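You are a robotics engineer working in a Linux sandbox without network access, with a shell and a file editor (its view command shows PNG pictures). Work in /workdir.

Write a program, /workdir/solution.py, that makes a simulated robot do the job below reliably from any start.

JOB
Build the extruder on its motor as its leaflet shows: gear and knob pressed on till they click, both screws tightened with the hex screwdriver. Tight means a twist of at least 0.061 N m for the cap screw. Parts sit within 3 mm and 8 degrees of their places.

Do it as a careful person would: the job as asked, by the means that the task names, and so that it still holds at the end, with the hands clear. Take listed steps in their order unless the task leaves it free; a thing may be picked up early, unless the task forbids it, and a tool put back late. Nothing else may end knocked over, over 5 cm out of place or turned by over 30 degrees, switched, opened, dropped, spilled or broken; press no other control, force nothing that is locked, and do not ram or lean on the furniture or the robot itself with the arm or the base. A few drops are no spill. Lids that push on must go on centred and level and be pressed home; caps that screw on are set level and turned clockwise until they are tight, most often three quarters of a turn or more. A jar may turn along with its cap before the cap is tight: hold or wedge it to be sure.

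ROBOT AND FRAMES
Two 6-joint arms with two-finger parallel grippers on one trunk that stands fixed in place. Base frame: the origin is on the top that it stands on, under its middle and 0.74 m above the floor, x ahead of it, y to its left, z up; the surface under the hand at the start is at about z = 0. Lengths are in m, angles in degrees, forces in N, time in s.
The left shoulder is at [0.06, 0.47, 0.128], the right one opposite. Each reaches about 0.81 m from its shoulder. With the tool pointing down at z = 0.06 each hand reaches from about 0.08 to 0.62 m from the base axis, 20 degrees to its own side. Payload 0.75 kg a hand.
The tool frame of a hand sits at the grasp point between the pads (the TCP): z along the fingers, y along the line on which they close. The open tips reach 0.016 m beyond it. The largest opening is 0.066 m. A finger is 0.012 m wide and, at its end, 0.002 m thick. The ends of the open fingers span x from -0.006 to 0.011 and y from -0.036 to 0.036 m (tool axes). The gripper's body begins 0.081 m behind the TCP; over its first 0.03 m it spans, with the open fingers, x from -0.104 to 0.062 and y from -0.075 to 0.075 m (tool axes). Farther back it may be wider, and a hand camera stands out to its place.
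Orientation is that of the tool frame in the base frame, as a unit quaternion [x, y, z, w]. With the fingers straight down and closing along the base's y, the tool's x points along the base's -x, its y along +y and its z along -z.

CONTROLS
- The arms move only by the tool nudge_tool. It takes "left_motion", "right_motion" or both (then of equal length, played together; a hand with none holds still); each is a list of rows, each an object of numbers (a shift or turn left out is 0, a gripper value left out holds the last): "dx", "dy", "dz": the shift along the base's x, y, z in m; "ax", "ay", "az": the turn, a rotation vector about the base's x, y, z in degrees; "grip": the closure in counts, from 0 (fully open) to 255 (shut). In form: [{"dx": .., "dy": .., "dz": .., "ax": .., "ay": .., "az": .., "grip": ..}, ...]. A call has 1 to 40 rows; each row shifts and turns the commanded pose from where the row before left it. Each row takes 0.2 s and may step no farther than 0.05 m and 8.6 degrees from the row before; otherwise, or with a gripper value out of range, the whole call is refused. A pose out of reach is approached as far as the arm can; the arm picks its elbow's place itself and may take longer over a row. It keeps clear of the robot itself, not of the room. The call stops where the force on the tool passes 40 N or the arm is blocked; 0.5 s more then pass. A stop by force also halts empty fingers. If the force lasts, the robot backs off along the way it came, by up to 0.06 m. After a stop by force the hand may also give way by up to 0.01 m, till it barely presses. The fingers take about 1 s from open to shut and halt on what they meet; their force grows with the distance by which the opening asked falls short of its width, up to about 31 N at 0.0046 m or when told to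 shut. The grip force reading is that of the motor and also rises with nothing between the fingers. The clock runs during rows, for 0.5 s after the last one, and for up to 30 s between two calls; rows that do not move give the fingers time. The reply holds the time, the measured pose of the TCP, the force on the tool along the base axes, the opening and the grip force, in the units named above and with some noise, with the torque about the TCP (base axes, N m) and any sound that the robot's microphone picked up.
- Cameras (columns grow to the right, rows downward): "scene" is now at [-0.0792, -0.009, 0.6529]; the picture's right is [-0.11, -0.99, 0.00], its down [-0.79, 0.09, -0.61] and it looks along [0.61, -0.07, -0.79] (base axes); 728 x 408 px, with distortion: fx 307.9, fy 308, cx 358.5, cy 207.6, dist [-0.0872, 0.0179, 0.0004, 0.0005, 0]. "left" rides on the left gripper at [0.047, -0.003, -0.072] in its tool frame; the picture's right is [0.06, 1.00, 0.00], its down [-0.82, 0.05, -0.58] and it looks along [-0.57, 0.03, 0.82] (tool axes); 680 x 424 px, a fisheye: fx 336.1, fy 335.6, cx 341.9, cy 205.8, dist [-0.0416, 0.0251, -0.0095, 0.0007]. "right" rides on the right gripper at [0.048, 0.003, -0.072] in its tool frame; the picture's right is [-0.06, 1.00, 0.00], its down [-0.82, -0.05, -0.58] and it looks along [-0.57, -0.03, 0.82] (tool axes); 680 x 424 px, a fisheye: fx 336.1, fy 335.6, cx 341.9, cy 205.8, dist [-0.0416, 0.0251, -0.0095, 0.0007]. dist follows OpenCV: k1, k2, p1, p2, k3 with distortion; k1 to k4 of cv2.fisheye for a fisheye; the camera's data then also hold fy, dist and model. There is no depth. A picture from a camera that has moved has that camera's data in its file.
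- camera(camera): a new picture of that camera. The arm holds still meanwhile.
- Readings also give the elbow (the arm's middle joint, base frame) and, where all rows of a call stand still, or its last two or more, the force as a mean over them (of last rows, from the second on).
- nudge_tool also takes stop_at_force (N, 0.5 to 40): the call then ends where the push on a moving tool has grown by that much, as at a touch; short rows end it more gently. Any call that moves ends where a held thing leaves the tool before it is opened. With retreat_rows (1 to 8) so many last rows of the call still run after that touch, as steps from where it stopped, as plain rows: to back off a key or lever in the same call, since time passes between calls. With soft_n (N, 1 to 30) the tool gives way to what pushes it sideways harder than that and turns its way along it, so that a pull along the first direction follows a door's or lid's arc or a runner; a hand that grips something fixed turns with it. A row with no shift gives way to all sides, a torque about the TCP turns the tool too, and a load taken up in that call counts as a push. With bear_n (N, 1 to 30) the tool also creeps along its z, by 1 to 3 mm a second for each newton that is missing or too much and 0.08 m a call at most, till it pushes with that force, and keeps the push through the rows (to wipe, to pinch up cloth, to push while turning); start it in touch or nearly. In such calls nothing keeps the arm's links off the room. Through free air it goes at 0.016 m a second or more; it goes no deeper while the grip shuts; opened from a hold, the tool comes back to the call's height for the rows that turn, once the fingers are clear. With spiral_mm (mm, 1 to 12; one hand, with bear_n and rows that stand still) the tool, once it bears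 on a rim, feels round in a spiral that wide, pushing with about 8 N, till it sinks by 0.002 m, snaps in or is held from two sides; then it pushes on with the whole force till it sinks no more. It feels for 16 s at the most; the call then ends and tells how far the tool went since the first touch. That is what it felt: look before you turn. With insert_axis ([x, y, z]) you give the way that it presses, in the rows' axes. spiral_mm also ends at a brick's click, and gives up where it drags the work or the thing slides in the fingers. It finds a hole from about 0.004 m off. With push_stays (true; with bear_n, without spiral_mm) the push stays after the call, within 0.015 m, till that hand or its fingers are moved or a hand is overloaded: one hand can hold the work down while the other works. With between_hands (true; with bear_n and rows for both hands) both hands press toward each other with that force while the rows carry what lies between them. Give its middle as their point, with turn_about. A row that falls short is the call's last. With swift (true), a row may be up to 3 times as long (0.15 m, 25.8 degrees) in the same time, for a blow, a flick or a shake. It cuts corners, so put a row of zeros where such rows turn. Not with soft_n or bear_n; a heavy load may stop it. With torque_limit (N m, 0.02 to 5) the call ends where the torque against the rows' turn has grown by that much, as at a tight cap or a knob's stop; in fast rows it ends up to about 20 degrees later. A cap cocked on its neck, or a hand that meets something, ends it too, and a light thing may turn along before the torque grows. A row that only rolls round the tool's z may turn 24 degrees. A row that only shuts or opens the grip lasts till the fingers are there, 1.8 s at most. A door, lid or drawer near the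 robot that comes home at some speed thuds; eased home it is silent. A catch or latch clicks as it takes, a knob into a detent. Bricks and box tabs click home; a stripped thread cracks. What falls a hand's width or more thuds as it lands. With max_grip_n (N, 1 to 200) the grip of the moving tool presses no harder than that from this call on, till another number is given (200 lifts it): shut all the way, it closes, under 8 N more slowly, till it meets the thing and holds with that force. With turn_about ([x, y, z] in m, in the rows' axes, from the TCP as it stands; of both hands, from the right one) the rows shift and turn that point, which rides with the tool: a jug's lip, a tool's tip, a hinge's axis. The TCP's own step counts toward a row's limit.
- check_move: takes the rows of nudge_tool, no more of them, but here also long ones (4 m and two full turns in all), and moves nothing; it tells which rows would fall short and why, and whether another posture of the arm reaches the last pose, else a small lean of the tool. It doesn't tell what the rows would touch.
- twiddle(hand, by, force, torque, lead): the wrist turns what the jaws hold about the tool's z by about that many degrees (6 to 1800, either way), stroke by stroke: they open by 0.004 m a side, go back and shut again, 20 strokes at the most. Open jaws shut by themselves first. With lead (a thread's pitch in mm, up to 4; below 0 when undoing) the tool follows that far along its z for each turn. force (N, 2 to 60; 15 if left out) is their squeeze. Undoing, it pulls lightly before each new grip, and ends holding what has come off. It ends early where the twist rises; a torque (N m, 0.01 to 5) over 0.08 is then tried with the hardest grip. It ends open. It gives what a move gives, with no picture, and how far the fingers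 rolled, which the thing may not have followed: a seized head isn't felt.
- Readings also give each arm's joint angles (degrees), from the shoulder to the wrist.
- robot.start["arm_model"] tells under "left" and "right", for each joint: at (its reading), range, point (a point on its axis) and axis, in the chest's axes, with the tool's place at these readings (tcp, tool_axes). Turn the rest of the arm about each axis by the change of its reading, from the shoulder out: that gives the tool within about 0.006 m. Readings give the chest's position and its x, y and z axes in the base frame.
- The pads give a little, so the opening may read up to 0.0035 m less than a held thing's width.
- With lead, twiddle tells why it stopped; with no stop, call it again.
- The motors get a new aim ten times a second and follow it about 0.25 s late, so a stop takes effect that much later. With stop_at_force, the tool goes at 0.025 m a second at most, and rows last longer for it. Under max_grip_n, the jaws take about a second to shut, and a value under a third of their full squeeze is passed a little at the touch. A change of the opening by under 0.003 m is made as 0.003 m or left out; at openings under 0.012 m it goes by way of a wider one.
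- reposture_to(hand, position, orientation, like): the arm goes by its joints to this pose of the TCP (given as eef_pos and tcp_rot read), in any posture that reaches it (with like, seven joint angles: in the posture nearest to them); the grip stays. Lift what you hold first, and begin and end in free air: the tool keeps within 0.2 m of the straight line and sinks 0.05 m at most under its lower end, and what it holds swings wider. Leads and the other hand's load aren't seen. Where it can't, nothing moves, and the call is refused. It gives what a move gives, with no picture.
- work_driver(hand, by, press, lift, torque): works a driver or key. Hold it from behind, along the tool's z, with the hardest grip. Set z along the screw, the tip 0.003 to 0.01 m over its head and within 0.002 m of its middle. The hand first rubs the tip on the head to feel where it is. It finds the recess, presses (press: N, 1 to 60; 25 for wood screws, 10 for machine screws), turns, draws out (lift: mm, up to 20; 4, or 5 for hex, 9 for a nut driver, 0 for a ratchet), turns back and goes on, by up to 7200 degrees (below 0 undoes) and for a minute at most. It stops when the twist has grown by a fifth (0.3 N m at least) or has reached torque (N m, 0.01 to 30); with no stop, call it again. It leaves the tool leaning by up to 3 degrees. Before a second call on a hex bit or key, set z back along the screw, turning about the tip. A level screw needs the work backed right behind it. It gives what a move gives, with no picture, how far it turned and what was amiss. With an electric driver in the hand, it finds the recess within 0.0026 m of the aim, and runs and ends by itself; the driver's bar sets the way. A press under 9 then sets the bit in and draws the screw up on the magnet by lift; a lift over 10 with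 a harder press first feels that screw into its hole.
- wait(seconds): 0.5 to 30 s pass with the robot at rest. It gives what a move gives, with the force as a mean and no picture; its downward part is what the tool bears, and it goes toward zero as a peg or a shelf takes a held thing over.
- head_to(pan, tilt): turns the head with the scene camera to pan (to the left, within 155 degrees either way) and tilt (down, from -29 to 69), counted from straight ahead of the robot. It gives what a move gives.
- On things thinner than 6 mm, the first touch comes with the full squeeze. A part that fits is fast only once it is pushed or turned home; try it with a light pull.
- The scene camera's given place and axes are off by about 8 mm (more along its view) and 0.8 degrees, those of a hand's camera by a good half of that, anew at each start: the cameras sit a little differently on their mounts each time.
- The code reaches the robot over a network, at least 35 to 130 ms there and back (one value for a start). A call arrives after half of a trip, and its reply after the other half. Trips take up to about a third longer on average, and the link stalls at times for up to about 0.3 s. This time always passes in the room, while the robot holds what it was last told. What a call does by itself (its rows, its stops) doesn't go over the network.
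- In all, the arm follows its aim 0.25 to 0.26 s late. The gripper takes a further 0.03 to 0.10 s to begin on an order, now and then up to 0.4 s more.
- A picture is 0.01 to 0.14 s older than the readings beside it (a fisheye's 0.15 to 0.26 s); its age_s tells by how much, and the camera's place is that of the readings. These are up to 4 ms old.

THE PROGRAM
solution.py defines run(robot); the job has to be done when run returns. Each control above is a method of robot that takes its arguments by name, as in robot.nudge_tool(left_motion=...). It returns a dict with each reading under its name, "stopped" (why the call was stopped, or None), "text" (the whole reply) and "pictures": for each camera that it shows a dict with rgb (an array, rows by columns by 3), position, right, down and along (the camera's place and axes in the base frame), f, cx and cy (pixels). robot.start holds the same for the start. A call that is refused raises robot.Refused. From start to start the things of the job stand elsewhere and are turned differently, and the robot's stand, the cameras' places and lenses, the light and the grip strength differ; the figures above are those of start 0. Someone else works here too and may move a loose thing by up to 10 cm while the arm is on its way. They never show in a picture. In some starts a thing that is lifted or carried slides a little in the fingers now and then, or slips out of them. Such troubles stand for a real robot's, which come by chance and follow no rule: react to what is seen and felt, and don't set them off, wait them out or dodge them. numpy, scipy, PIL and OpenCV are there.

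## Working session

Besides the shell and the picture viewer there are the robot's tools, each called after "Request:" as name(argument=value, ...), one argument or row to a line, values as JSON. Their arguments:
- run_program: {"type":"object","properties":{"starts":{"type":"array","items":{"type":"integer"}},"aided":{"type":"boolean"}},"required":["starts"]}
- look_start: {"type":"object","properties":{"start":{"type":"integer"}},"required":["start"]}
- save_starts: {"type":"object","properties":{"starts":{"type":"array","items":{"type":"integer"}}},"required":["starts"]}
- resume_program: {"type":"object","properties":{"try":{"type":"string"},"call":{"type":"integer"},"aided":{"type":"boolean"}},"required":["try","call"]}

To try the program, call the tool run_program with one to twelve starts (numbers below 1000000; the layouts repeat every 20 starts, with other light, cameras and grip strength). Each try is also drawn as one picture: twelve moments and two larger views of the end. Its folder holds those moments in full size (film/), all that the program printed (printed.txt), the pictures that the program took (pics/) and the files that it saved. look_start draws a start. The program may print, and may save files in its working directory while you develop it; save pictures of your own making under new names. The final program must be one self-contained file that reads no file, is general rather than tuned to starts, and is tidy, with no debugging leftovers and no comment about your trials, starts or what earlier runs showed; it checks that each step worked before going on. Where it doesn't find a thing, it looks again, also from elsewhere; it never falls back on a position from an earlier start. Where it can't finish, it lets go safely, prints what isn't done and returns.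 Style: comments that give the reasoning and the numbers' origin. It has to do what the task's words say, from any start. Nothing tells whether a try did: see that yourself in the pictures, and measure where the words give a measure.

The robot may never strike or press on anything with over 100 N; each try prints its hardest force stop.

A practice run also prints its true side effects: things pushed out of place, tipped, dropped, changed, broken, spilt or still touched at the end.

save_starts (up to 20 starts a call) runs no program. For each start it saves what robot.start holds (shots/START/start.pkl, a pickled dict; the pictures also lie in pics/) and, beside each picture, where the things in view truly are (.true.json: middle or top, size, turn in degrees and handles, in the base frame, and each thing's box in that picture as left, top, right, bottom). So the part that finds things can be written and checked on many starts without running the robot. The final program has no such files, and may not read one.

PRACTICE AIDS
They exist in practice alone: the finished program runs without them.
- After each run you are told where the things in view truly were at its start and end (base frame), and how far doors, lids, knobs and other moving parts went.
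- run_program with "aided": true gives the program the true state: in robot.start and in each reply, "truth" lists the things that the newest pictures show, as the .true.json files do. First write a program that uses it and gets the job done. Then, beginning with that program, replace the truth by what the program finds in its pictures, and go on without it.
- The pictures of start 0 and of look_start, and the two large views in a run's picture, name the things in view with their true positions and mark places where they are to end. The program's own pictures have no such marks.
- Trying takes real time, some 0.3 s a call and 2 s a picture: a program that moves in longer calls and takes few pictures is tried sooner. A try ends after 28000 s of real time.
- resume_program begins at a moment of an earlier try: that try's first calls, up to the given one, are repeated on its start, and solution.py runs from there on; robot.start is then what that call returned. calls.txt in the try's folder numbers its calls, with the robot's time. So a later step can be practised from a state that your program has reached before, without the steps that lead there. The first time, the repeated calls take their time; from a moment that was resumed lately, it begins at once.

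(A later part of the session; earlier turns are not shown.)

```bash
cd /workdir && cat src/55_chart.py src/60_cell.py
```

```text
# ---------------------------------------------------------------------------------------------
# The table from above: where things of a colour may lie, and what stands in the way
# ---------------------------------------------------------------------------------------------

CELL = 2.0
CELLS = np.stack(np.meshgrid(np.arange(0, 780, CELL), np.arange(-640, 640, CELL), [4.0], indexing='ij'), -1)[:, :, 0]
LEVELS = np.arange(20, 281, 20)      # obstacles are stacked up from slabs that end at these heights


def disc(diameter):
    return cv2.getStructuringElement(cv2.MORPH_ELLIPSE, (int(diameter / CELL) | 1,) * 2)


def areas(mask):
    """For each cell, the area of the blob that it belongs to."""
    _, labels, stats, _ = cv2.connectedComponentsWithStats(np.uint8(mask))
    return stats[labels, cv2.CC_STAT_AREA] * CELL ** 2 * (labels > 0)


class Chart:
    """A picture laid flat on the table, with the things that are already known left out."""

    def __init__(self, view, known, longest=50):
        into = inverse(view.camera.at)
        pixels, covered = np.float32(view.project(moved(into, CELLS))), np.zeros_like(view.free)
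        for thing in known:
            covered |= view.silhouette(thing.shape, into @ thing.at)
        covered = cv2.dilate(cv2.remap(covered, pixels, None, cv2.INTER_NEAREST), disc(10)) > 0
        shown = view.shows(pixels) & ~covered
        self.tint = cv2.remap(view.tint(), pixels, None, cv2.INTER_LINEAR) * shown[..., None]
        # Yellow tape runs along the table, farther than the longest yellow thing that may lie there.
        # What is between its colour and the table's is plain.
        tape = cv2.morphologyEx(np.uint8(likeness(self.tint, YELLOW) > -0.5), cv2.MORPH_OPEN, np.ones((int(longest / CELL), 1), np.uint8))
        unexplained = self.tint
        if tape.any():
            paint, near = np.median(self.tint[tape > 0], axis=0), cv2.dilate(tape, np.ones((41, 7), np.uint8))
            unexplained = self.tint - paint * (np.clip(self.tint @ paint / (paint @ paint), 0, 1.5) * near)[..., None]
        colourful, bright = length(unexplained[..., :2]) > 0.17, unexplained[..., 2]
        self.tint = self.tint * (colourful | (bright > 0.08) | (bright < -0.22))[..., None]
        # Shadows are up to a third darker than the table.
        self.filled = ndimage.binary_fill_holes(cv2.morphologyEx(np.uint8(colourful | (bright > 0.13) | (bright < -0.42)), cv2.MORPH_CLOSE, disc(10)))
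        self.filled = cv2.morphologyEx(np.uint8(self.filled & ~covered), cv2.MORPH_OPEN, disc(7))
        self.bulk = areas(cv2.morphologyEx(self.filled, cv2.MORPH_OPEN, disc(26)))

    def spots(self, thing):
        """The places that have a blob of the thing's colour and size, the likeliest first.
        A loose part lies by itself, and not on anything as big as a leaflet."""
        like = (likeness(self.tint, thing.colour) + 1) / 2
        around = like
        if thing.shape.radius < 60:
            like = like * (self.bulk < 30000)
            around = np.maximum(like, 0.5 * np.float32(self.filled))
        inner, outer = (int(side / CELL) | 1 for side in (1.2 * thing.shape.radius, 2.8 * thing.shape.radius + 6))
        ring = (cv2.blur(around, (outer, outer)) * outer ** 2 - cv2.blur(around, (inner, inner)) * inner ** 2) / (outer ** 2 - inner ** 2)
        # Far to the sides lie the next kits and the parked hands, so blobs there come last.
        response, spots = (cv2.blur(like, (inner, inner)) - 2 * ring) / (1 + (length(CELLS - (250, 0, 0)) / 460) ** 6), []
        while response.max() > 0.05 and len(spots) < 10:
            near = length(CELLS - CELLS[np.unravel_index(response.argmax(), response.shape)]) / (thing.shape.radius + 6)
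            spots.append(np.average(CELLS[near < 1], axis=0, weights=like[near < 1])[:2])
            response[near < 1.4] = 0
        return spots

    def distances(self):
        """For each level, how far each cell is from anything that high. No small part is over 20 mm
        high, nothing of the next kit over 60 mm, and the leaflets lean back by 1 in 2."""
        behind = np.zeros(self.bulk.shape)
        for row in range(1, len(behind)):
            behind[row] = (behind[row - 1] + CELL) * (self.bulk[row] > 30000) if row * CELL < 300 else \
                np.where((self.bulk[row] > 30000) | (behind[row - 1] > 20), behind[row - 1] + CELL, 0)
        heights = np.maximum(np.maximum(20 * self.filled, 60 * ((self.bulk > 0) & (self.bulk < 30000))), 2 * behind)
        spans = lambda mask: CELL * cv2.distanceTransform(np.uint8(mask), cv2.DIST_L2, 5)
        return np.stack([spans(heights <= level - 20) - spans(heights > level - 20) for level in LEVELS], -1)


# ---------------------------------------------------------------------------------------------
# The work place: looking at things and getting about between them
# ---------------------------------------------------------------------------------------------

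ROUND = 15      # a round part looks the same at any yaw; holds on it are tried in these steps
SLIDE = (0.8, 0.1, 0.8, 0.3, 7.0, 0.3)      # how a part may slide between the pads,
SWING = (6.0, 0.3, 6.0, 0.5, 38.0, 0.5)     # and how at the worst


class Thing(Frame):
    """Something on the table, which looks the same after each period of yaw. A fit must score the
    least to count, which is about two thirds of what the thing scores in a close picture. Its heart
    is the middle of its coloured bulk. It is upset once it may have tumbled."""

    def __init__(self, cell, name, shape, colour, least, period=360):
        super().__init__(cell.world, None, np.eye(4), np.zeros(6))
        self.name, self.shape, self.colour, self.least, self.period = name, shape, colour, least, period
        self.known, self.seated, self.upset, self.heart = False, False, False, shape.middle
        cell.things.append(self)

    def lying(self, spot, yaw, rest):
        """Its pose on the table with its heart over the spot, tipped by the rest's turn."""
        tipped = upright(0, 0, 0, yaw) @ pose(rotation=turn(rest))
        low = 0.0 if not np.any(rest) and self.shape is not SPRING else moved(tipped, self.shape.corners)[:, 2].min()
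        return pose((*(spot - moved(tipped, self.heart)[:2]), -low)) @ tipped

    def lay(self, spot, spread, yaw=0.0, yaw_spread=90.0, rest=(0, 0, 0)):
        """Supposes it to lie so."""
        self.put(None, self.lying(spot, yaw, rest), np.zeros(6))
        slopes = carried(pose(self.heart, self.local[:3, :3].T))
        level = (0.4, 1.5, 1.5) if np.any(rest) else (0.05, 0.1, 0.1)
        self.world.cov[self.slot, self.slot] = slopes @ np.diag(np.square([spread, spread, *level, yaw_spread])) @ slopes.T

    def shown_by(self, fit):
        return fit.score >= self.least and fit.count >= 25

    def forget(self):
        self.put(None, np.eye(4), np.zeros(6))
        self.known = self.seated = False


def hand_pose(point, yaw, lean):
    """Fingers down, then leant towards the hand's camera, which at yaw 0 is on the side of -x."""
    return upright(*point, yaw) @ pose(rotation=turn((0, -lean, 0))) @ DOWN


def spaced(extent, step):
    """Values a step apart that come within half a step of anything up to that extent from zero."""
    count = int(round(extent / step))
    return np.arange(-count, count + 1) * step


class Cell:
    def __init__(self, robot):
        self.robot, self.world, self.things = robot, World(), []
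        self.arms = [Arm(robot, self.world, hand) for hand in ('right', 'left')]
        self.head = Frame(self.world, None, np.eye(4), np.zeros(6))
        self.eye = Frame(self.world, self.head, np.eye(4), (6, 6, 9, 0.7, 0.7, 0.7))
        self.scene = self.distances = None

    def known(self):
        """The things whose places are known, but for those in a hand."""
        return [thing for thing in self.things if thing.known and all(thing is not arm.load for arm in self.arms)]

    # Looking

    def look(self, arm):
        view = arm.picture()
        arm.mask_fingers(view)
        return view

    def look_down(self):
        """A picture of the whole work area from the head, with the arms out of the way."""
        for arm in self.arms:
            self.park(arm)
        self.robot.head_to(pan=0, tilt=66)
        self.robot.wait(seconds=0.5)
        self.scene = View(self.robot.camera(camera='scene')['pictures']['scene'], self.eye)
        self.head.local = self.scene.told

    def map_obstacles(self):
        self.distances = Chart(self.scene, self.known()).distances()

    def paint(self, view, thing):
        """The thing's colour in the picture, scaled so that it sums to 1 over a silhouette full of it."""
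        at, like = inverse(view.camera.at) @ thing.at, likeness(view.tint(), thing.colour)
        if thing.shape is SCREW:
            # Dark patches that are wider than a screw say nothing for it or against it.
            size = int(10 * view.focal[0] / length(moved(at, SCREW.middle))) | 1
            like[cv2.morphologyEx(np.uint8(like > -0.5), cv2.MORPH_OPEN, np.ones((size, size), np.uint8)) > 0] = 0
        return like * view.free / np.float32(max(np.sum(view.silhouette(thing.shape, at) & view.free), 30))

    def search(self, view, thing, paint=None, screens=(), shifts=(0,)):
        """Fits the thing to the picture, trying as widely as its pose is in doubt, at these shifts along its z."""
        into = inverse(view.camera.at)
        expected, shape = into @ thing.at, thing.shape
        sight = unit(moved(expected, shape.middle))
        others = [(other.shape, into @ other.at) for other in self.things if other.known and other is not thing
                  and length(np.cross(moved(into @ other.at, other.shape.middle), sight)) < other.shape.radius + shape.radius]
        others += [(screen, into @ at) for screen, at in screens]
        points, pixels, _, _ = view.outline(shape, expected, others)
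        if len(points) < 8:
            return Fit(expected)
        middle = points.mean(0)
        sight, about = moved(expected, middle), carried(pose(-middle))
        doubt = self.world.doubt(thing, view.camera) + 0.04 * np.eye(6)
        doubt[:3, :3] += np.outer(*[shape.blur * inverse(expected)[:3, 3]] * 2) * (not thing.seated)
        centred, along = about @ doubt @ about.T, unit(sight) @ expected[:3, :3]
        deep = np.sqrt(along @ centred[:3, :3] @ along)
        reach = 2.5 * view.focal[0] / length(sight) * np.sqrt(np.trace(centred[:3, :3]) - deep ** 2)
        spin = np.diag([1.0, 1.0, float(thing.period > ROUND)])
        variances, axes = np.linalg.eigh(spin @ doubt[3:, 3:] @ spin)
        changed = lambda change: expected @ pose(middle) @ twist(change) @ pose(-middle)

        def tries(way, extent):
            # The fit pulls in from some 3 pixels off, so the starts lie 6 pixels apart.
            shift = view.project(moved(changed(way), points)) - pixels
            return np.outer(spaced(extent, 6 / length(shift - shift.mean(0)).max()), way)

        ways = [tries(np.r_[0, 0, 0, axis], min(2 * np.sqrt(abs(variance)), thing.period / 2 if abs(axis[2]) > 0.9 else 180))
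                for variance, axis in zip(variances, axes.T)] + [tries(np.r_[along, 0, 0, 0], 2 * deep)]
        starts = [changed(sum(changes)) @ pose((0, 0, z)) for changes in product(*ways) for z in shifts]
        return view.find(shape, starts, np.linalg.inv(doubt), reach, others, paint)

    def learn(self, view, thing, fit):
        """Takes in the fit if the picture bears it out."""
        if thing.shown_by(fit):
            self.world.learn(thing, view.camera, fit, thing.shape.blur)
        return thing.shown_by(fit)

    def measure(self, view, thing):
        """Learns the thing's pose from the picture. A seated part that isn't where it was may have been
        turned on its pin, and is sought more widely."""
        fit = self.search(view, thing, None if thing.seated or thing.colour is GREY else self.paint(view, thing))
        if thing.seated and fit.score < thing.least and fit.count >= 25:
            before = self.world.cov.copy()
            thing.loosen(np.multiply(thing.play, (1.5, 1.5, 1, 1, 1, 5)))
            fit = self.search(view, thing)
            if fit.score < thing.least + 0.1:
                self.world.cov = before
                return False
        return self.learn(view, thing, fit)

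    def measure_load(self, view, arm):
        """Learns how the part lies in the fingers. If it fits worse than it did, and much better in
        another pose, it has slid, most likely downwards. Bare metal mirrors what is round it, and
        white lies in the hand's shadow, so those colours don't count."""
        part, screens = arm.load, [(finger_solids(arm.held + 2.5), arm.tips.at)]
        paint = 0.4 * self.paint(view, part) if part.shape in (BODY, LEVER, SCREW, KNOB, DRIVER) else None
        view, down = view.unmasked(), np.r_[arm.grip.at[2, :3] * (1, 0, 1), 0, 0, 0]
        fit = self.search(view, part, paint, screens)
        for wider, margin in ((SLIDE, 0.1), (SWING, 0.2)):
            if part.shown_by(fit) and arm.last_fit and fit.merit() > arm.last_fit.merit() - 0.1:
                break
            before = self.world.cov.copy()
            if part.shape is DRIVER and wider is SWING:
                # Its long handle can't swing far between the pads, but it can slide a long way.
                other, margin = self.search(view, part, paint, screens, range(-33, 0, 3)), 0.1
                arm.grip.loosen(SLIDE, 15 * down)
            else:
                arm.grip.loosen(wider, 2.5 * down)
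                other = self.search(view, part, paint, screens)
            if part.shown_by(other) and other.merit([fit]) > fit.merit([other]) + margin:
                note('SLID', part.name, twist_of(inverse(part.at) @ view.camera.at @ other.at), fit.score, other.score)
                fit = other
            else:
                self.world.cov = before
        if not part.shown_by(fit):
            return False
        if part.shape is DRIVER and arm.last_fit:
            # From one picture to the next, its shift along its length is good to 0.2 mm.
            slide = (inverse(arm.last_fit.at) @ fit.at)[2, 3]
            if abs(slide) > 0.6:
                note('SLIDE', slide)
                part.local, arm.slid = part.local @ pose((0, 0, slide)), arm.slid + slide
        # It looks the same in every picture, so its errors don't average out: its edge points
        # count as 12, and its apparent width as good to 0.75 mm only.
        self.world.learn(part, view.camera, fit, 0.75 / part.shape.size[1], 12 / fit.count)
        arm.last_fit = fit
        return True

    def observe(self, arm, things, view=None):
        """Learns from a picture, as a rule a new one, about these things and the one in the fingers.
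        Gives those that it bore out."""
        view = view or self.look(arm)
        seen = [arm.load] if arm.load and self.measure_load(view, arm) else []
        return seen + [thing for thing in things if thing is not arm.load and self.measure(view, thing)]

    # Keeping clear

    def clearance(self, points, but=(), margins=0.0):
        """How near the points, less their margins, come to any known thing."""
        nearest, margins = 50.0, np.broadcast_to(margins, len(points))
        for thing in self.known():
            if thing not in but:
                local = moved(inverse(thing.at), points)
                near = length(local - thing.shape.middle) - margins < thing.shape.radius + nearest
                if near.any():
                    nearest = min(nearest, (thing.shape.distance(local[near]) - margins[near]).min())
        return nearest

    def room(self, points, margins=0.0):
        """How near they come to whatever else the head's last picture showed."""
        if self.distances is None:
            return 50.0
        cells = np.clip(np.round((points - CELLS[0, 0])[:, :2] / CELL), 0, np.array(CELLS.shape[:2]) - 1).astype(int)
        return (np.maximum(self.distances[tuple(cells.T)], points[:, 2:] - LEVELS).min(1) - margins).min()

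    def viewpoint(self, point, distance, yaw=0.0, lean=0.0, arms=None):
        """Brings a hand to a free pose, so far from the point, in which its camera sees the point past
        the fingertips. The yaw wished for counts from the direction in which the arm reaches."""
        options = []
        for arm in arms or self.arms:
            sight = unit(-(inverse(arm.tips.at) @ arm.camera.at)[:3, 3])
            away = np.asarray(point) - SHOULDERS[arm.hand]
            for more_yaw, other_lean, farther in product(range(-180, 180, 20), range(-20, 70, 10), (0, 50)):
                tips = hand_pose(point, np.degrees(np.arctan2(away[1], away[0])) + yaw + more_yaw, other_lean) @ pose(-(distance + farther) * sight)
                options.append((strain(arm.hand, tips @ inverse(TIPS)) + (more_yaw / 60) ** 2 + ((other_lean - lean) / 20) ** 2
                                + farther / 15 + length(away) / 200, arm, tips))
        for cost, arm, tips in sorted(options, key=lambda option: option[0]):
            points = moved(tips, hand_points(OPEN))
            if cost < np.inf and min(self.clearance(points), self.room(points), points[:, 2].min()) > 22:
                self.travel(arm, arm.tips, tips)
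                arm.open_to(OPEN)
                return arm
        return None

    def travel(self, arm, frame, goal, lowest=45.0, alone=True):
        """Up, across and down again, and no higher than it takes to clear everything, so that
        nothing could fall far. The other arm gets out of the way first."""
        for other in self.arms * alone:
            if other is not arm:
                self.park(other)
        start, points = frame.at, moved(inverse(arm.chain.at) @ arm.tips.at, hand_points(arm.width)[::3])
        if arm.load:
            points = np.r_[points, moved(inverse(arm.chain.at) @ arm.load.at, arm.load.shape.corners)]
        other = cKDTree(np.concatenate([moved(other.tips.at, hand_points(other.width)) for other in self.arms if other is not arm]))
        for height in np.arange(min(start[2, 3], goal[2, 3], 320), 330, 15):
            ends = [raised(at, max(0.0, height - at[2, 3])) for at in (start, goal)]
            first, last = (arm.joints_at(frame, at) for at in ends)
            gap = twist_of(inverse(ends[0]) @ ends[1])
            across = [first + s * (last - first) for s in eased(max(length(gap[:3]) / 28, np.abs(last - first).max() / 7))]
            swept = [moved(tool_at(arm.hand, joints + arm.chain.errors(joints)), points) for joints in [first] + across]
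            if min(at[:, 2].min() for at in swept) > lowest and all(self.clearance(at) > 14 and self.room(at) > 8 and other.query(at)[0].min() > 25 for at in swept):
                break
        up, down = (arm.line(frame, a, b, 20) if length((a - b)[:3, 3]) > 1 else [] for a, b in ((start, ends[0]), (ends[1], goal)))
        arm.lead = np.zeros(6)
        arm.follow(up + across + down)
        arm.recall()

    def park(self, arm):
        """High up at its own side, out of the other arm's way and the head's sight."""
        goal = hand_pose((200, np.sign(SHOULDERS[arm.hand][1]) * 330, 290), 0, 0)
        if length((goal - arm.tips.at)[:3, 3]) > 40:
            self.travel(arm, arm.tips, goal, lowest=100, alone=False)
```

```bash
cd /workdir && cat dev/lg.sh dev/show.py dev/wrap.py dev/slip.py; dev/lg.sh 036_start59 200 | tail -70
```

```text
#!/bin/bash
# compact log: no per-fit lines
grep -v '  see \|  fingers\|stops so far: [0-9]*, the hardest at [0-9]* N$\|CHECKPOINT\|   ends' /workdir/runs/$1/log.txt | sed 's/  */ /g; s/\[ /[/g' | sed -E "s/^\[[0-9]+ t[0-9]+ (p[0-9]+)\]/\1/; s/(\.[0-9])[0-9]/\1/g" | cut -c1-${2:-150}
from lib import *
SH=dict(motor=MOTOR,body=BODY,bush=BUSH,lever=LEVER,spring=SPRING,gear=GEAR,bearing=BEARING,cover=COVER,screw=SCREW,knob=KNOB,driver=DRIVER,holder=HOLDER)
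def shots(run):
    log,S=pickle.load(open(f'/workdir/runs/{run}/log.pkl','rb')); return runpics(run),S
def view_of(P,s):
    v=View(loadpic(P[s['pic']-1])); v.free=np.unpackbits(s['free'])[:v.free.size].reshape(v.free.shape); return v
if __name__=='__main__':
    P,S=shots(sys.argv[1]); ims=[]
    for a in sys.argv[2:]:
        n,name,k=(a.split(':')+['',''])[:3]; k=int(k or 2); ss=[s for s in S if s['pic']==int(n)]
        if not ss: ims.append(label(draw(View(loadpic(P[int(n)-1])),[],k=k,size=360//k,centre=(340,170)),a)); continue
        last={s['name']:s for s in ss}; v=view_of(P,ss[0]); m=[s for s in last.values() if s['name']==name] or ss[-1:]
        c=v.project(moved(m[0]['fit'],SH[m[0]['name']].middle))
        ims.append(label(draw(v,[(SH[s['name']],s['fit']) for s in m+[s for s in last.values() if s is not m[0]]],k=k,size=360//k,centre=np.clip(c,0,v.size)),f"{n} {m[0]['name']} {m[0]['score']:.2f}"))
    grid(ims,min(len(ims),3))


# ---- development wrapper ----
import pickle, sys, time, traceback
np.set_printoptions(precision=2, suppress=True, linewidth=200)
LOG, SHOTS, CLOCK = [], [], [0.0, 0, 0]
def note(*a):
    LOG.append(f'[{CLOCK[1]:3d} t{CLOCK[0]:.0f} p{CLOCK[2]}] ' + ' '.join(f'{x:.2f}' if isinstance(x, float) else str(x) for x in a))
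class Rec:
    def __init__(s, robot): s.r, s.log = robot, []; s.start = robot.start; s.Refused = robot.Refused; s.truth = robot.start.get('truth')
    def __getstate__(s): return {}
    def __getattr__(s, n):
        if n.startswith('__'): raise AttributeError(n)
        def f(**kw):
            CLOCK[1] += 1; r = getattr(s.r, n)(**kw); CLOCK[0] = r.get('time', CLOCK[0]); CLOCK[2] += n == 'camera'
            s.log.append((n, kw, {k: v for k, v in r.items() if k != 'pictures'}))
            if r.get('truth'): s.truth = r['truth']
            extra = [l for l in r.get('text', '').split('\n') if not l.startswith(('stops so far', 'time', 'left', 'right', 'chest', 'head')) and l]
            if n != 'camera' and (extra or r.get('stopped')): note('  !', n, r.get('stopped'), '|', ' / '.join(extra)[:500])
            return r
        return f
_search = Cell.search
def search(self, view, thing, paint=None, screens=(), *more):
    before = inverse(view.camera.at) @ thing.at
    t = time.process_time(); fit = _search(self, view, thing, paint, screens, *more)
    d = pose(rotation=thing.at[:3, :3]); off = twist_of(d @ inverse(before) @ fit.at @ inverse(d))
    note('   see', thing.name, fit.score, fit.count, 'm', float(fit.match), off, f'{time.process_time() - t:.1f}s')
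    free = np.packbits(view.free)
    if SHOTS and np.array_equal(SHOTS[-1]['free'], free): free = SHOTS[-1]['free']
    SHOTS.append(dict(pic=CLOCK[2], name=thing.name, fit=fit.at, score=fit.score, count=fit.count, before=before, camera=view.camera.at,
                      free=free, all={t.name: inverse(view.camera.at) @ t.at for t in self.things if t.known}, scene=not view.fisheye,
                      tips=[inverse(view.camera.at) @ at for _, at in screens], held=[a.load.name for a in self.arms if a.load]))
    return fit
Cell.search = search
CHECKS, STEP = {}, [0]
def checkpoint(cell, name):
    fr = cell.world.frames; ix = lambda f: None if f is None else fr.index(f)
    keep = ('local', 'joints', 'known', 'seated', 'upset')
    CHECKS[name] = pickle.dumps(dict(call=CLOCK[1], step=STEP[0], cov=cell.world.cov, frames=[(ix(f.parent), {k: v for k, v in f.__dict__.items() if k in keep}) for f in fr],
        arms=[({k: getattr(a, k) for k in ('joints', 'width', 'force', 'command', 'lead', 'way', 'moves', 'held', 'slid')}, ix(a.load)) for a in cell.arms],
        obstacles=None if cell.distances is None else np.packbits(cell.distances < 0),
        start={k: v if k != 'pictures' else {c: dict(p, rgb=np.zeros((8, 8, 3), np.uint8)) for c, p in v.items()} for k, v in cell.robot.start.items() if k != 'truth'}))
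    note('CHECKPOINT', name)
def restore(robot):
    import base64, zlib
    st = pickle.loads(zlib.decompress(base64.b64decode(STATE))); robot.start = st['start']; CLOCK[1] = st['call']; STEP[0] = st['step']
    cell = Builder(robot); fr = cell.world.frames; cell.world.cov = st['cov']
    for f, (p, d) in zip(fr, st['frames']): f.parent = None if p is None else fr[p]; f.__dict__.update(d)
    for a, (d, l) in zip(cell.arms, st['arms']): a.__dict__.update(d); a.load = None if l is None else fr[l]
    if st['obstacles'] is not None:
        m = np.unpackbits(st['obstacles'])[:CELLS[..., 0].size * len(LEVELS)].reshape(*CELLS.shape[:2], -1)
        sp = lambda mask: CELL * cv2.distanceTransform(np.uint8(mask), cv2.DIST_L2, 5)
        cell.distances = np.stack([sp(m[..., i] == 0) - sp(m[..., i] > 0) for i in range(len(LEVELS))], -1)
    return cell
STATE, LAST, HOOK, PRE = None, 99, None, None
def run(robot):
    robot = Rec(robot); t0 = time.process_time()
    try:
        builder = restore(robot) if STATE and robot.start['time'] > 1 else Builder(robot)
        steps = builder.steps()
        if PRE and CLOCK[1]: PRE(builder)
        if HOOK: return HOOK(builder)
        try:
            while STEP[0] < min(len(steps), LAST + 1):
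                checkpoint(builder, str(STEP[0])); note('STEP', STEP[0], steps[STEP[0]][0])
                builder.attempt(*steps[STEP[0]]); STEP[0] += 1
            print('Built.')
        except Unfinished as reason:
            print(f'Giving up at step {STEP[0]}: {reason}.'); note('UNFINISHED', reason)
        builder.withdraw()
    except Exception:
        note(traceback.format_exc()); print(traceback.format_exc()[-700:])
    finally:
        print(f'sim {CLOCK[0]:.0f} s, {CLOCK[1]} calls, {CLOCK[2]} pictures, cpu {time.process_time() - t0:.0f} s')
        open('log.txt', 'w').write('\n'.join(LOG) + '\n'); pickle.dump((robot.log, SHOTS), open('log.pkl', 'wb')); pickle.dump(CHECKS, open('checks.pkl', 'wb'))

# ---- injected slips ----
KINDS = ['body', 'bush', 'lever', 'spring', 'gear', 'bearing', 'cover', 'screw', 'driver', 'knob']
PENDING, COUNT = [], 3
_init, _follow, _attempt = Builder.__init__, Arm.follow, Builder.attempt
def init(self, robot):
    _init(self, robot)
    rng = np.random.default_rng(int(1e4 * sum(np.abs(robot.start['left_eef_pos']))) + int(1e4 * robot.start['right_eef_pos'][0]))
    PENDING[:] = [str(k) for k in rng.choice(KINDS, COUNT, replace=False, p=np.array([1, 1.2, 0.8, 1.2, 1.2, 1, 1, 1.2, 1, 1.2]) / 10.8)]; print('slips:', PENDING)
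def follow(self, goals):
    if self.load and self.load.name in PENDING and sys._getframe(1).f_code.co_name == 'travel' and len(goals) > 6:
        PENDING.remove(self.load.name); _follow(self, goals[:min(int(np.random.default_rng(CLOCK[1]).integers(2, 8)), len(goals) // 2)])
        note('INJECT', self.load.name, self.load.at[:3, 3], 'hand tilt', tilt_of(self.tips.at @ DOWN))
        self.open_to(min(OPEN, self.held + 8)); self.rest(0.5); self.width = 0; self.check_load()
    _follow(self, goals)
def attempt(self, name, step):
    def timed():
        if CLOCK[0] > 3000 and name not in ('let go', 'park'): raise Unfinished('time')
        return step()
    return _attempt(self, name, timed)
Builder.__init__, Arm.follow, Builder.attempt = init, follow, attempt
p50 lead bush (0, 90, 0) 0.1 0.4
p50 lead spring (0, 90, 0) 0.0 0.5
p50 lead gear (0, 90, 0) 0.1 0.6
p53 lead bush (0, 0, 0) 0.6 0.4
p53 lead spring (0, 0, 0) 0.3 0.5
p53 lead gear (0, 0, 0) 0.2 0.6
p53 lead bush (0, 90, 0) 0.3 0.5
p53 lead spring (0, 90, 0) 0.4 0.5
p53 lead gear (0, 90, 0) 0.3 0.6
p54 lead bush (0, 0, 0) 0.1 0.4
p54 lead spring (0, 0, 0) 0.2 0.4
p54 lead gear (0, 0, 0) 0.1 0.6
p54 lead bush (0, 90, 0) 0.1 0.4
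p54 lead spring (0, 90, 0) 0.1 0.4
p54 lead gear (0, 90, 0) 0.2 0.6
p55 lead bush (0, 0, 0) 0.0 0.4
p55 lead spring (0, 0, 0) 0.0 0.5
p55 lead gear (0, 0, 0) 0.0 0.6
p55 lead bush (0, 90, 0) 0.0 0.4
p55 lead spring (0, 90, 0) 0.0 0.5
p55 lead gear (0, 90, 0) 0.1 0.6
p57 lead bush (0, 0, 0) 0.1 0.6
p57 lead spring (0, 0, 0) 0.0 0.6
p57 lead gear (0, 0, 0) 0.1 0.6
p57 lead bush (0, 90, 0) 0.1 0.4
p57 lead spring (0, 90, 0) 0.1 0.6
p57 lead gear (0, 90, 0) 0.1 0.6
p58 lead bush (0, 0, 0) 0.0 0.5
p58 lead spring (0, 0, 0) 0.0 0.5
p58 lead gear (0, 0, 0) 0.0 0.6
p58 lead bush (0, 90, 0) 0.1 0.4
p58 lead spring (0, 90, 0) 0.1 0.5
p58 lead gear (0, 90, 0) 0.1 0.6
p59 lead bush (0, 0, 0) 0.6 0.4
p59 lead spring (0, 0, 0) 0.2 0.5
p59 lead gear (0, 0, 0) 0.2 0.6
p59 lead bush (0, 90, 0) 0.2 0.4
p59 lead spring (0, 90, 0) 0.3 0.4
p59 lead gear (0, 90, 0) 0.2 0.6
p64 lead bush (0, 0, 0) 0.0 0.4
p64 lead spring (0, 0, 0) 0.0 0.5
p64 lead gear (0, 0, 0) 0.0 0.6
p64 lead bush (0, 90, 0) 0.2 0.5
p64 lead spring (0, 90, 0) 0.0 0.4
p64 lead gear (0, 90, 0) 0.1 0.6
p65 lead bush (0, 0, 0) 0.0 0.4
p65 lead spring (0, 0, 0) 0.2 0.4
p65 lead gear (0, 0, 0) 0.0 0.6
p65 lead bush (0, 90, 0) 0.1 0.4
p65 lead spring (0, 90, 0) 0.0 0.5
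p65 lead gear (0, 90, 0) 0.1 0.6
p66 lead bush (0, 0, 0) 0.0 0.4
p66 lead spring (0, 0, 0) 0.2 0.6
p66 lead gear (0, 0, 0) 0.0 0.5
p66 lead bush (0, 90, 0) 0.1 0.5
p66 lead spring (0, 90, 0) 0.0 0.4
p66 lead gear (0, 90, 0) 0.1 0.6
p67 lead bush (0, 0, 0) 0.0 0.4
p67 lead spring (0, 0, 0) 0.2 0.5
p67 lead gear (0, 0, 0) 0.0 0.6
p67 lead bush (0, 90, 0) 0.2 0.5
p67 lead spring (0, 90, 0) 0.0 0.4
p67 lead gear (0, 90, 0) 0.2 0.6
p68 lead bush (0, 0, 0) 0.6 0.4
p68 lead spring (0, 0, 0) 0.2 0.5
p68 lead gear (0, 0, 0) 0.2 0.6
p68 lead bush (0, 90, 0) 0.3 0.5
p68 lead spring (0, 90, 0) 0.4 0.5
p68 lead gear (0, 90, 0) 0.3 0.6
p70 UNFINISHED the bush is nowhere to be seen
```

```bash
cd /workdir && dev/lg.sh 036_start59 160 | grep -n 'STEP 2' ; dev/lg.sh 036_start59 160 | grep 'lead bush (0, 0, 0)' | head -40; cd dev; python3 show.py 036_start59 53:bush:3 59:bush:3 68:bush:3
```

```text
36:p24 STEP 2 put in the bush
p26 lead bush (0, 0, 0) 0.5 0.4
p27 lead bush (0, 0, 0) 0.4 0.6
p28 lead bush (0, 0, 0) 0.3 0.6
p31 lead bush (0, 0, 0) 0.4 0.5
p32 lead bush (0, 0, 0) 0.3 0.6
p35 lead bush (0, 0, 0) 0.0 0.4
p36 lead bush (0, 0, 0) 0.0 0.4
p37 lead bush (0, 0, 0) 0.0 0.4
p38 lead bush (0, 0, 0) 0.0 0.4
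p39 lead bush (0, 0, 0) 0.0 0.4
p41 lead bush (0, 0, 0) 0.1 0.4
p43 lead bush (0, 0, 0) 0.1 0.4
p44 lead bush (0, 0, 0) 0.1 0.4
p46 lead bush (0, 0, 0) 0.4 0.4
p50 lead bush (0, 0, 0) 0.0 0.5
p53 lead bush (0, 0, 0) 0.6 0.4
p54 lead bush (0, 0, 0) 0.1 0.4
p55 lead bush (0, 0, 0) 0.0 0.4
p57 lead bush (0, 0, 0) 0.1 0.6
p58 lead bush (0, 0, 0) 0.0 0.5
p59 lead bush (0, 0, 0) 0.6 0.4
p64 lead bush (0, 0, 0) 0.0 0.4
p65 lead bush (0, 0, 0) 0.0 0.4
p66 lead bush (0, 0, 0) 0.0 0.4
p67 lead bush (0, 0, 0) 0.0 0.4
p68 lead bush (0, 0, 0) 0.6 0.4
```

View /workdir/dev/a.png

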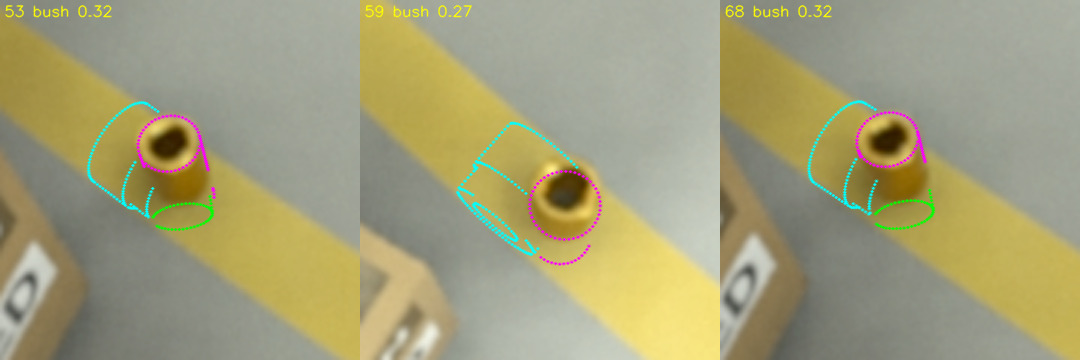

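```bash
cd /workdir && ls runs/036_start59/pics | grep scene | head; ls runs/036_start59; cat src/30_view.py; cat dev/lib.py
```

```text
000_scene.json
000_scene.png
006_scene.json
006_scene.png
052_scene.json
052_scene.png
093_scene.json
093_scene.png
158_scene.json
158_scene.png
calls.txt
checks.pkl
film
film.png
log.pkl
log.txt
pics
printed.txt
solution.py


# ---------------------------------------------------------------------------------------------
# Pictures: projecting shapes into them and fitting a shape's pose to the edges seen
# ---------------------------------------------------------------------------------------------

NARROW, WIDE = (2, 1.5, 1, 1), (3, 2.5, 2, 1.5, 1, 1)      # how many pixels off a fit looks for edges, round by round


class View:
    """One picture with its lens. Poses handed to it are in the camera's frame."""

    def __init__(self, picture, camera=None):
        self.rgb, self.camera = np.ascontiguousarray(picture['rgb']), camera
        self.size = np.array(self.rgb.shape[1::-1])
        self.focal = np.array([picture['f'], picture['fy']], float)
        self.centre = np.array([picture['cx'], picture['cy']], float)
        self.dist = np.array(picture['dist'], float)
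        self.fisheye = picture['model'] == 'fisheye'
        u, _, v = np.linalg.svd(np.array([picture['right'], picture['down'], picture['along']], float).T)
        self.told = pose(1000 * np.array(picture['position'], float), u @ v)
        self.smooth = cv2.GaussianBlur(self.rgb.astype(np.float32), (0, 0), 0.7)
        self.free = np.ones(self.rgb.shape[:2], np.uint8)
        if self.fisheye:
            # The lens's picture ends in a black circle about 1.03 focal lengths from its middle.
            self.free[:] = 0
            cv2.circle(self.free, tuple(int(c) for c in self.centre), int(self.focal[0]), 1, -1)
        self.free[:3] = self.free[-3:] = self.free[:, :3] = self.free[:, -3:] = 0
        self.lens, self._maps, self._tint = self.free.copy(), None, None

    def unmasked(self):
        """The same picture without the fingers' mask, for what lies between them."""
        view = copy(self)
        view.free, view._maps = self.lens, None
        return view

    def project(self, points):
        k = self.dist
        if self.fisheye:
            off = length(points[..., :2])
            angle = np.minimum(np.arctan2(off, points[..., 2]), 1.6)
            s = angle ** 2
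            scale = angle * (1 + s * (k[0] + s * (k[1] + s * (k[2] + s * k[3])))) / np.maximum(off, 1e-9)
            flat = points[..., :2] * scale[..., None]
        else:
            flat = points[..., :2] / np.maximum(points[..., 2:], 1.0)
            x, y, s = flat[..., 0], flat[..., 1], np.sum(flat ** 2, -1)
            flat = (flat * (1 + s * (k[0] + s * (k[1] + s * k[4])))[..., None]
                    + np.stack([2 * k[2] * x * y + k[3] * (s + 2 * x * x), k[2] * (s + 2 * y * y) + 2 * k[3] * x * y], -1))
        return flat * self.focal + self.centre

    def rays(self, pixels):
        flat = ((np.reshape(pixels, (-1, 1, 2)) - self.centre) / self.focal).astype(float)
        undo = cv2.fisheye.undistortPoints if self.fisheye else cv2.undistortPoints
        return unit(np.c_[undo(flat, np.eye(3), self.dist)[:, 0], np.ones(len(flat))])

    def shows(self, pixels):
        """Which pixels lie in the picture and clear of the fingers."""
        at = np.clip(np.round(pixels), 0, self.size - 1).astype(int)
        return self.free[at[..., 1], at[..., 0]] > 0

    def colours(self, pixels):
        pixels = np.float32(pixels)
        return cv2.remap(self.smooth, pixels[..., 0], pixels[..., 1], cv2.INTER_CUBIC, borderMode=cv2.BORDER_REPLICATE)

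    def tint(self):
        """The colours against the table's, as logarithms: red over green, blue over green, and
        brightness. The table is the commonest grey where the picture shows the work area; its
        brightness may change smoothly across the picture."""
        if self._tint is None:
            red, green, blue = np.moveaxis(np.log(self.smooth + 5), -1, 0)
            tint = np.stack([red - green, blue - green, (red + green + blue) / 3], -1)
            u, v = np.meshgrid(*(np.linspace(-1, 1, n, dtype=np.float32) for n in self.size))
            terms = np.stack([u ** 0, u, v, u * u, u * v, v * v], -1)
            pixels = np.argwhere(self.free[::6, ::6]) * 6
            at = self.camera.at
            rays = self.rays(pixels[:, ::-1]) @ at[:3, :3].T
            hits = at[:3, 3] - rays * at[2, 3] / np.minimum(rays[:, 2:], -0.001)
            grey = length(tint[tuple(pixels.T)][:, :2]) < 0.2
            work = grey & (np.abs(hits[:, 0] - 270) < 230) & (np.abs(hits[:, 1]) < 480)
            pixels = tuple(pixels[work if work.sum() > 100 else grey].T)
            tint -= np.median(tint[pixels], axis=0)
            light = np.zeros(6)
            for spread in (0.15, 0.1, 0.07, 0.05):
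                weighted = terms[pixels].T * np.exp(-0.5 * ((tint[pixels][:, 2] - terms[pixels] @ light) / spread) ** 2)
                light = np.linalg.solve(weighted @ terms[pixels] + 3 * np.eye(6), weighted @ tint[pixels][:, 2])
            tint[..., 2] -= terms @ np.float32(light)
            self._tint = tint
        return self._tint

    def outline(self, shape, at, others=()):
        """The shape's edge points in view: in its own frame, as pixels, with the edges' normals, and
        with the room along the normal, either way, till halfway to the next parallel edge."""
        points, along, seen, fold = shape.edges(inverse(at)[:3, 3])
        for other, other_at in others:
            into = inverse(other_at)
            seen[seen] = ~other.hides(moved(into @ at, points[seen]), into[:3, 3], 0.7)
        pixels = self.project(moved(at, points))
        step = self.project(moved(at, points + 0.1 * along)) - pixels
        # An edge that points almost at the camera has no direction in the picture.
        seen &= self.shows(pixels) & (length(step) * length(moved(at, points)) > 0.025 * self.focal[0])
        points, pixels, fold = points[seen], pixels[seen], fold[seen]
        normals = unit(step[seen]) @ [[0, 1], [-1, 0]]
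        near = cKDTree(pixels).query_pairs(8, output_type='ndarray')
        i, j = np.r_[near, near[:, ::-1]].T
        across = np.sum((pixels[j] - pixels[i]) * normals[i], 1)
        beside = ((np.abs(np.sum(normals[i] * normals[j], 1)) > 0.95) & (length(points[i] - points[j]) > 0.9)
                  & (length(pixels[j] - pixels[i]) ** 2 - across ** 2 < 6) & (np.abs(across) > 0.4))
        room = np.tile([-99.0, 99.0], (len(points), 1))
        np.maximum.at(room[:, 0], i[beside & (across < 0)], across[beside & (across < 0)] / 2)
        np.minimum.at(room[:, 1], i[beside & (across > 0)], across[beside & (across > 0)] / 2)
        # A fold within two pixels of a parallel edge runs into it.
        keep = ~fold | (np.abs(room).min(1) > 1.0)
        return points[keep], pixels[keep], normals[keep], room[keep]

    def nearest_edges(self, pixels, normals, spread):
        """How far along each normal the likeliest edge lies, and a weight for how clear it is."""
        offsets = np.arange(-np.ceil(2.5 * spread) - 1.5, np.ceil(2.5 * spread) + 1.6, 0.5)
        line = pixels[:, None] + offsets[:, None] * normals[:, None]
        sideways = normals[:, None] @ [[0, 1], [-1, 0]]
        colours = (self.colours(line - sideways) + self.colours(line) + self.colours(line + sideways)) / 3
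        slope = length(colours[:, 2:] - colours[:, :-2])
        # Steps count in relation to the brightness, so that dark things on dark count too.
        contrast = (slope / (length(colours[:, 1:-1]) + 70))[:, 1:-1]
        left, middle, right = slope[:, :-2], slope[:, 1:-1], slope[:, 2:]
        peak = (middle >= left) & (middle > right) & self.shows(line[:, 2:-2])
        places = offsets[2:-2] + 0.25 * (right - left) / np.maximum(2 * middle - left - right, 1e-6)
        clear = peak * contrast ** 2 / (contrast ** 2 + 0.045 ** 2)
        best = np.arange(len(pixels)), np.argmax(clear * np.exp(-0.5 * (places / spread) ** 2), axis=1)
        return np.where(clear[best] > 0, places[best], 0.0), clear[best]

    def fit(self, shape, start, expected, prior, others, spreads):
        """Moves the pose from the start till the shape's edges lie on the picture's. The prior is the
        inverse covariance (shift and turn, in the shape's axes) of the expected pose."""
        at = start
        for spread in spreads:
            points, pixels, normals, room = self.outline(shape, at, others)
            if len(points) < 8:
                return Fit(at)
            found, clear = self.nearest_edges(pixels, normals, spread)
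            own = (found > room[:, 0]) & (found < room[:, 1]) | (spread > 2)
            shifting = np.stack([np.sum((self.project(moved(at, points + 0.01 * axis)) - pixels) * normals, 1)
                                 for axis in np.eye(3)], 1) / 0.01
            slopes = np.c_[shifting, np.radians(np.cross(points, shifting))]
            away, step = twist_of(inverse(expected) @ at), np.zeros(6)
            for _ in range(3):
                # Neighbouring points err together, so each counts as good to a pixel only.
                weight = own * clear / (1 + ((found - slopes @ step) / (0.6 * spread)) ** 2) ** 2
                information = slopes.T @ (slopes * weight[:, None])
                pull = slopes.T @ (weight * found)
                step = np.linalg.solve(information + prior, pull - prior @ away)
            at = at @ twist(step)
        support = clear * np.exp(-0.5 * ((found - slopes @ step) / 0.8) ** 2)
        return Fit(at, float(support.mean()), len(points), information, pull - information @ step)

    def direction_maps(self):
        """For eight directions, how clear an edge across that direction lies at each pixel."""
        if self._maps is None:
            across, down = (cv2.Sobel(self.smooth, cv2.CV_32F, i, 1 - i, scale=0.125) for i in (1, 0))
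            xx, xy, yy = (np.einsum('ijk,ijk->ij', a, b) for a, b in ((across, across), (across, down), (down, down)))
            energy = xx + yy + 1e-6
            contrast = energy / (np.sqrt(np.einsum('ijk,ijk->ij', self.smooth, self.smooth)) + 70) ** 2
            clear = contrast / (contrast + 0.045 ** 2) * self.free
            self._maps = []
            for angle in np.arange(8) * np.pi / 8:
                c, s = float(np.cos(angle)), float(np.sin(angle))
                share = (c * c * xx + 2 * c * s * xy + s * s * yy) / energy
                self._maps.append(cv2.GaussianBlur(np.float32(clear * share ** 4), (0, 0), 1.0))
        return self._maps

    def silhouette(self, shape, at):
        mask = np.zeros_like(self.free)
        for solid in shape.solids:
            pixels = np.clip(self.project(moved(at, solid.corners)), -2000, 2000)
            cv2.fillConvexPoly(mask, cv2.convexHull(np.int32(16 * pixels)), 1, shift=4)
        return mask

    def shifts(self, shape, at, reach, others, paint, count=2):
        """Slides the shape over the picture, up to reach pixels, and gives the poses at which its
        outline lies best on edges and its silhouette takes in most of the paint."""
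        _, pixels, normals, _ = self.outline(shape, at, others)
        if len(pixels) < 8:
            return []
        maps, total = self.direction_maps(), np.zeros((2 * reach + 1,) * 2, np.float32)
        kinds = np.round(np.arctan2(normals[:, 1], normals[:, 0]) * 8 / np.pi).astype(int) % 8
        every = max(1, len(pixels) // 150)
        for (u, v), kind in zip(np.round(pixels[::every]).astype(int), kinds[::every]):
            patch = maps[kind][max(v - reach, 0):v + reach + 1, max(u - reach, 0):u + reach + 1]
            top, left = max(reach - v, 0), max(reach - u, 0)
            total[top:top + patch.shape[0], left:left + patch.shape[1]] += patch
        total /= len(pixels[::every])
        if paint is not None:
            mask = self.silhouette(shape, at)
            u, v, width, height = cv2.boundingRect(mask)
            if width:
                around = np.pad(paint, reach)[v:v + height + 2 * reach, u:u + width + 2 * reach]
                total += cv2.matchTemplate(around, np.float32(mask[v:v + height, u:u + width]), cv2.TM_CCORR)
        middle, results = pixels.mean(0), []
        for _ in range(count):
            _, score, _, (u, v) = cv2.minMaxLoc(total)
            cv2.circle(total, (u, v), 5, -9, -1)
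            before, after = self.rays([middle, middle + (u - reach, v - reach)])
            swing = pose(rotation=turn(np.degrees(np.cross(before, after))))
            results.append((score, pose((swing @ at)[:3, 3], at[:3, :3])))
        return results

    def find(self, shape, starts, prior, reach, others=(), paint=None):
        """The best fit that any of the starting poses leads to."""
        leads, spreads = [(at, at) for at in starts], NARROW
        if reach > 3 or len(starts) > 1:
            found = [(score, at, start) for start in starts for score, at in self.shifts(shape, start, int(np.clip(reach, 6, 80)), others, paint)]
            leads = [lead[1:] for lead in sorted(found, key=lambda lead: -lead[0])[:3 + min(len(starts) // 2, 5)]]
            spreads = WIDE
        fits = [self.fit(shape, at, start, prior, others, spreads) for at, start in leads]
        for fit in fits * (paint is not None):
            fit.match = float(np.sum(paint * self.silhouette(shape, fit.at)))
        return max(fits, key=lambda fit: fit.merit(fits), default=Fit(starts[0]))


class Fit:
    """A fitted pose, the share of its edge points that the picture bears out, their number, and
    what the picture alone says: an inverse covariance and its pull on the pose. The match is 1
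    if the whole silhouette has the thing's colour, and -1 if none of it has."""

    def __init__(self, at, score=0.0, count=0, information=np.zeros((6, 6)), pull=np.zeros(6)):
        self.at, self.score, self.count, self.information, self.pull, self.match = at, score, count, information, pull, 0.0

    def merit(self, rivals=()):
        """Few edge points fit by chance more easily than many. So where a rival pose shows more of
        them, the missing ones count at what chance gives, a score of 0.15."""
        return 0.15 + (self.score - 0.15) * self.count / max(fit.count + 1e-9 for fit in (self, *rivals)) + self.match


def likeness(tint, colour):
    """From -1 to 1, how much each tint is of that colour, with 0 halfway from the table's."""
    colour = np.array(colour)
    share = tint @ colour / (colour @ colour)
    astray = length(tint[..., :2] - share[..., None] * colour[:2]) / (0.25 + 0.2 * np.abs(share) * length(colour[:2]))
    return np.float32(2 * np.clip(2 * share - 0.5, 0, 1) * np.exp(-astray ** 4) - 1)
import glob, json, pickle, sys, os, time
for f in sorted(glob.glob('/workdir/src/*.py')):
    exec(compile(open(f).read(), f, 'exec'))
np.set_printoptions(precision=2, suppress=True, linewidth=180)
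def loadpic(path):
    path = path.replace('.png', '')
    d = json.load(open(path + '.json')); d['rgb'] = cv2.imread(path + '.png')[..., ::-1].copy(); return d
def runpics(run): return [f for f in sorted(glob.glob(f'/workdir/runs/{run}/pics/*.png'), key=lambda f: int(os.path.basename(f).split('_')[0])) if not os.path.basename(f).startswith('000')]
def draw(v, items, k=3, size=None, gain=1.3, centre=None, others=()):
    pts = [v.outline(s, at, [o for o in list(items) + list(others) if o[1] is not at])[1] for s, at in items]
    allp = np.concatenate(pts) if pts else np.zeros((0, 2))
    c = centre if centre is not None else ((allp.min(0) + allp.max(0)) / 2 if len(allp) else v.centre)
    size = size or 480 // k
    o = np.round(np.array(c) - size / 2).astype(int)
    im = cv2.copyMakeBorder(v.rgb, 400, 400, 400, 400, cv2.BORDER_CONSTANT)[o[1] + 400:o[1] + 400 + size, o[0] + 400:o[0] + 400 + size]
    im = cv2.resize((255 * (im / 255.) ** (1 / gain)).astype(np.uint8), None, fx=k, fy=k, interpolation=cv2.INTER_CUBIC)
    for p, col in zip(pts, [(0, 255, 0), (255, 0, 255), (0, 255, 255), (255, 255, 0), (255, 128, 0)] * 4):
        for q in p: cv2.circle(im, tuple(np.round(((q - o + 0.5) * k - 0.5) * 16).astype(int)), 14, col, -1, cv2.LINE_AA, 4)
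    return np.ascontiguousarray(im[::-1, ::-1, ::-1] if v.fisheye else im[..., ::-1])
def label(im, s): cv2.putText(im, str(s), (4, 16), 0, 0.5, (0, 255, 255), 1, cv2.LINE_AA); return im
def grid(ims, cols, out='/workdir/dev/a.png'):
    ims = list(ims)
    while len(ims) % cols: ims.append(np.zeros_like(ims[0]))
    cv2.imwrite(out, np.vstack([np.hstack(ims[i:i + cols]) for i in range(0, len(ims), cols)]))
def pri(*s): return np.diag(1/np.square(np.array(s,float)))
VERBOSE=[0]
def note(*a):
    if VERBOSE[0]: print('   ',*(f'{x:.2f}' if isinstance(x,float) else x for x in a))
```

```bash
cd /workdir && python3 -c "
import cv2,numpy as np
a=cv2.imread('runs/036_start59/pics/006_scene.png'); b=cv2.imread('runs/036_start59/pics/093_scene.png')
cv2.imwrite('dev/a.png',np.vstack([a,b]))"; dev/lg.sh 036_start59 160 | sed -n 1,60p | grep -v 'motor\|lead gear\|lead spring'
```

```text
p1 fixture holder [0.8 0.4 0.3 0.2 0.1 0.0] 8
p9 STEP 1 put in the body
p11 lead body (0, 0, 0) 0.7 0.9
p11 PLAN body right 2.6 best put 0.3 lean 12.0 tilt 0.0
p12 settled 5 [0.5 -0.0 0.3 ]
p14 took body [-0.7 1.3 0.1 0.0 0.3 0.1] width 11.6
p15 held [0.1 0.0 -6.1 -0.1 0.3 0.1] 11.6
p15 INJECT body [142.2 68.8 72.9] hand tilt 11.8
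p15 SETBACK put in the body the body slipped out of the fingers
p17 lead body (0, 0, 0) 0.7 0.9
p17 lead body (0, -90, 0) 0.2 0.8
p17 lead body (0, 199, 0) 0.5 0.9
p17 lead body (90, 0, 0) 0.2 0.7
p17 lead body (-90, 0, 0) 0.2 0.8
p17 PLAN body right 0.4 best put 0.3 lean 0.0 tilt 0.0
p18 settled 3 [-0.3 -0.5 0.5]
p20 took body [-0.5 0.8 0.3 -0.2 0.1 0.0] width 58.1
p21 held [-0.5 0.0 -8.3 0.0 -0.1 0.1] 58.1
p22 settled 3 [-0.7 0.7 -0.2 ]
p23 grip [-0.4 0.0 -8.5 0.0 -0.0 0.2] doubt [0.3 0.2 0.5 0.3 0.3 0.2]
p23 settled 5 [-0.2 -0.3 -1.1]
p23 lower -0.6 lag 0.1 push 6.9
p23 lowered [-0.1 0.0 -0.6 0.0 0.0 -0.1]
p24 placed body [-0.1 -0.1 -0.1 -0. 0.1 -0.1] True
p24 STEP 2 put in the bush
p26 lead bush (0, 0, 0) 0.5 0.4
p26 lead bush (0, 90, 0) 0.2 0.5
p27 lead bush (0, 0, 0) 0.4 0.6
p28 lead bush (0, 0, 0) 0.3 0.6
p31 lead bush (0, 0, 0) 0.4 0.5
p32 lead bush (0, 0, 0) 0.3 0.6
p35 lead bush (0, 0, 0) 0.0 0.4
p35 lead bush (0, 90, 0) 0.0 0.5
```

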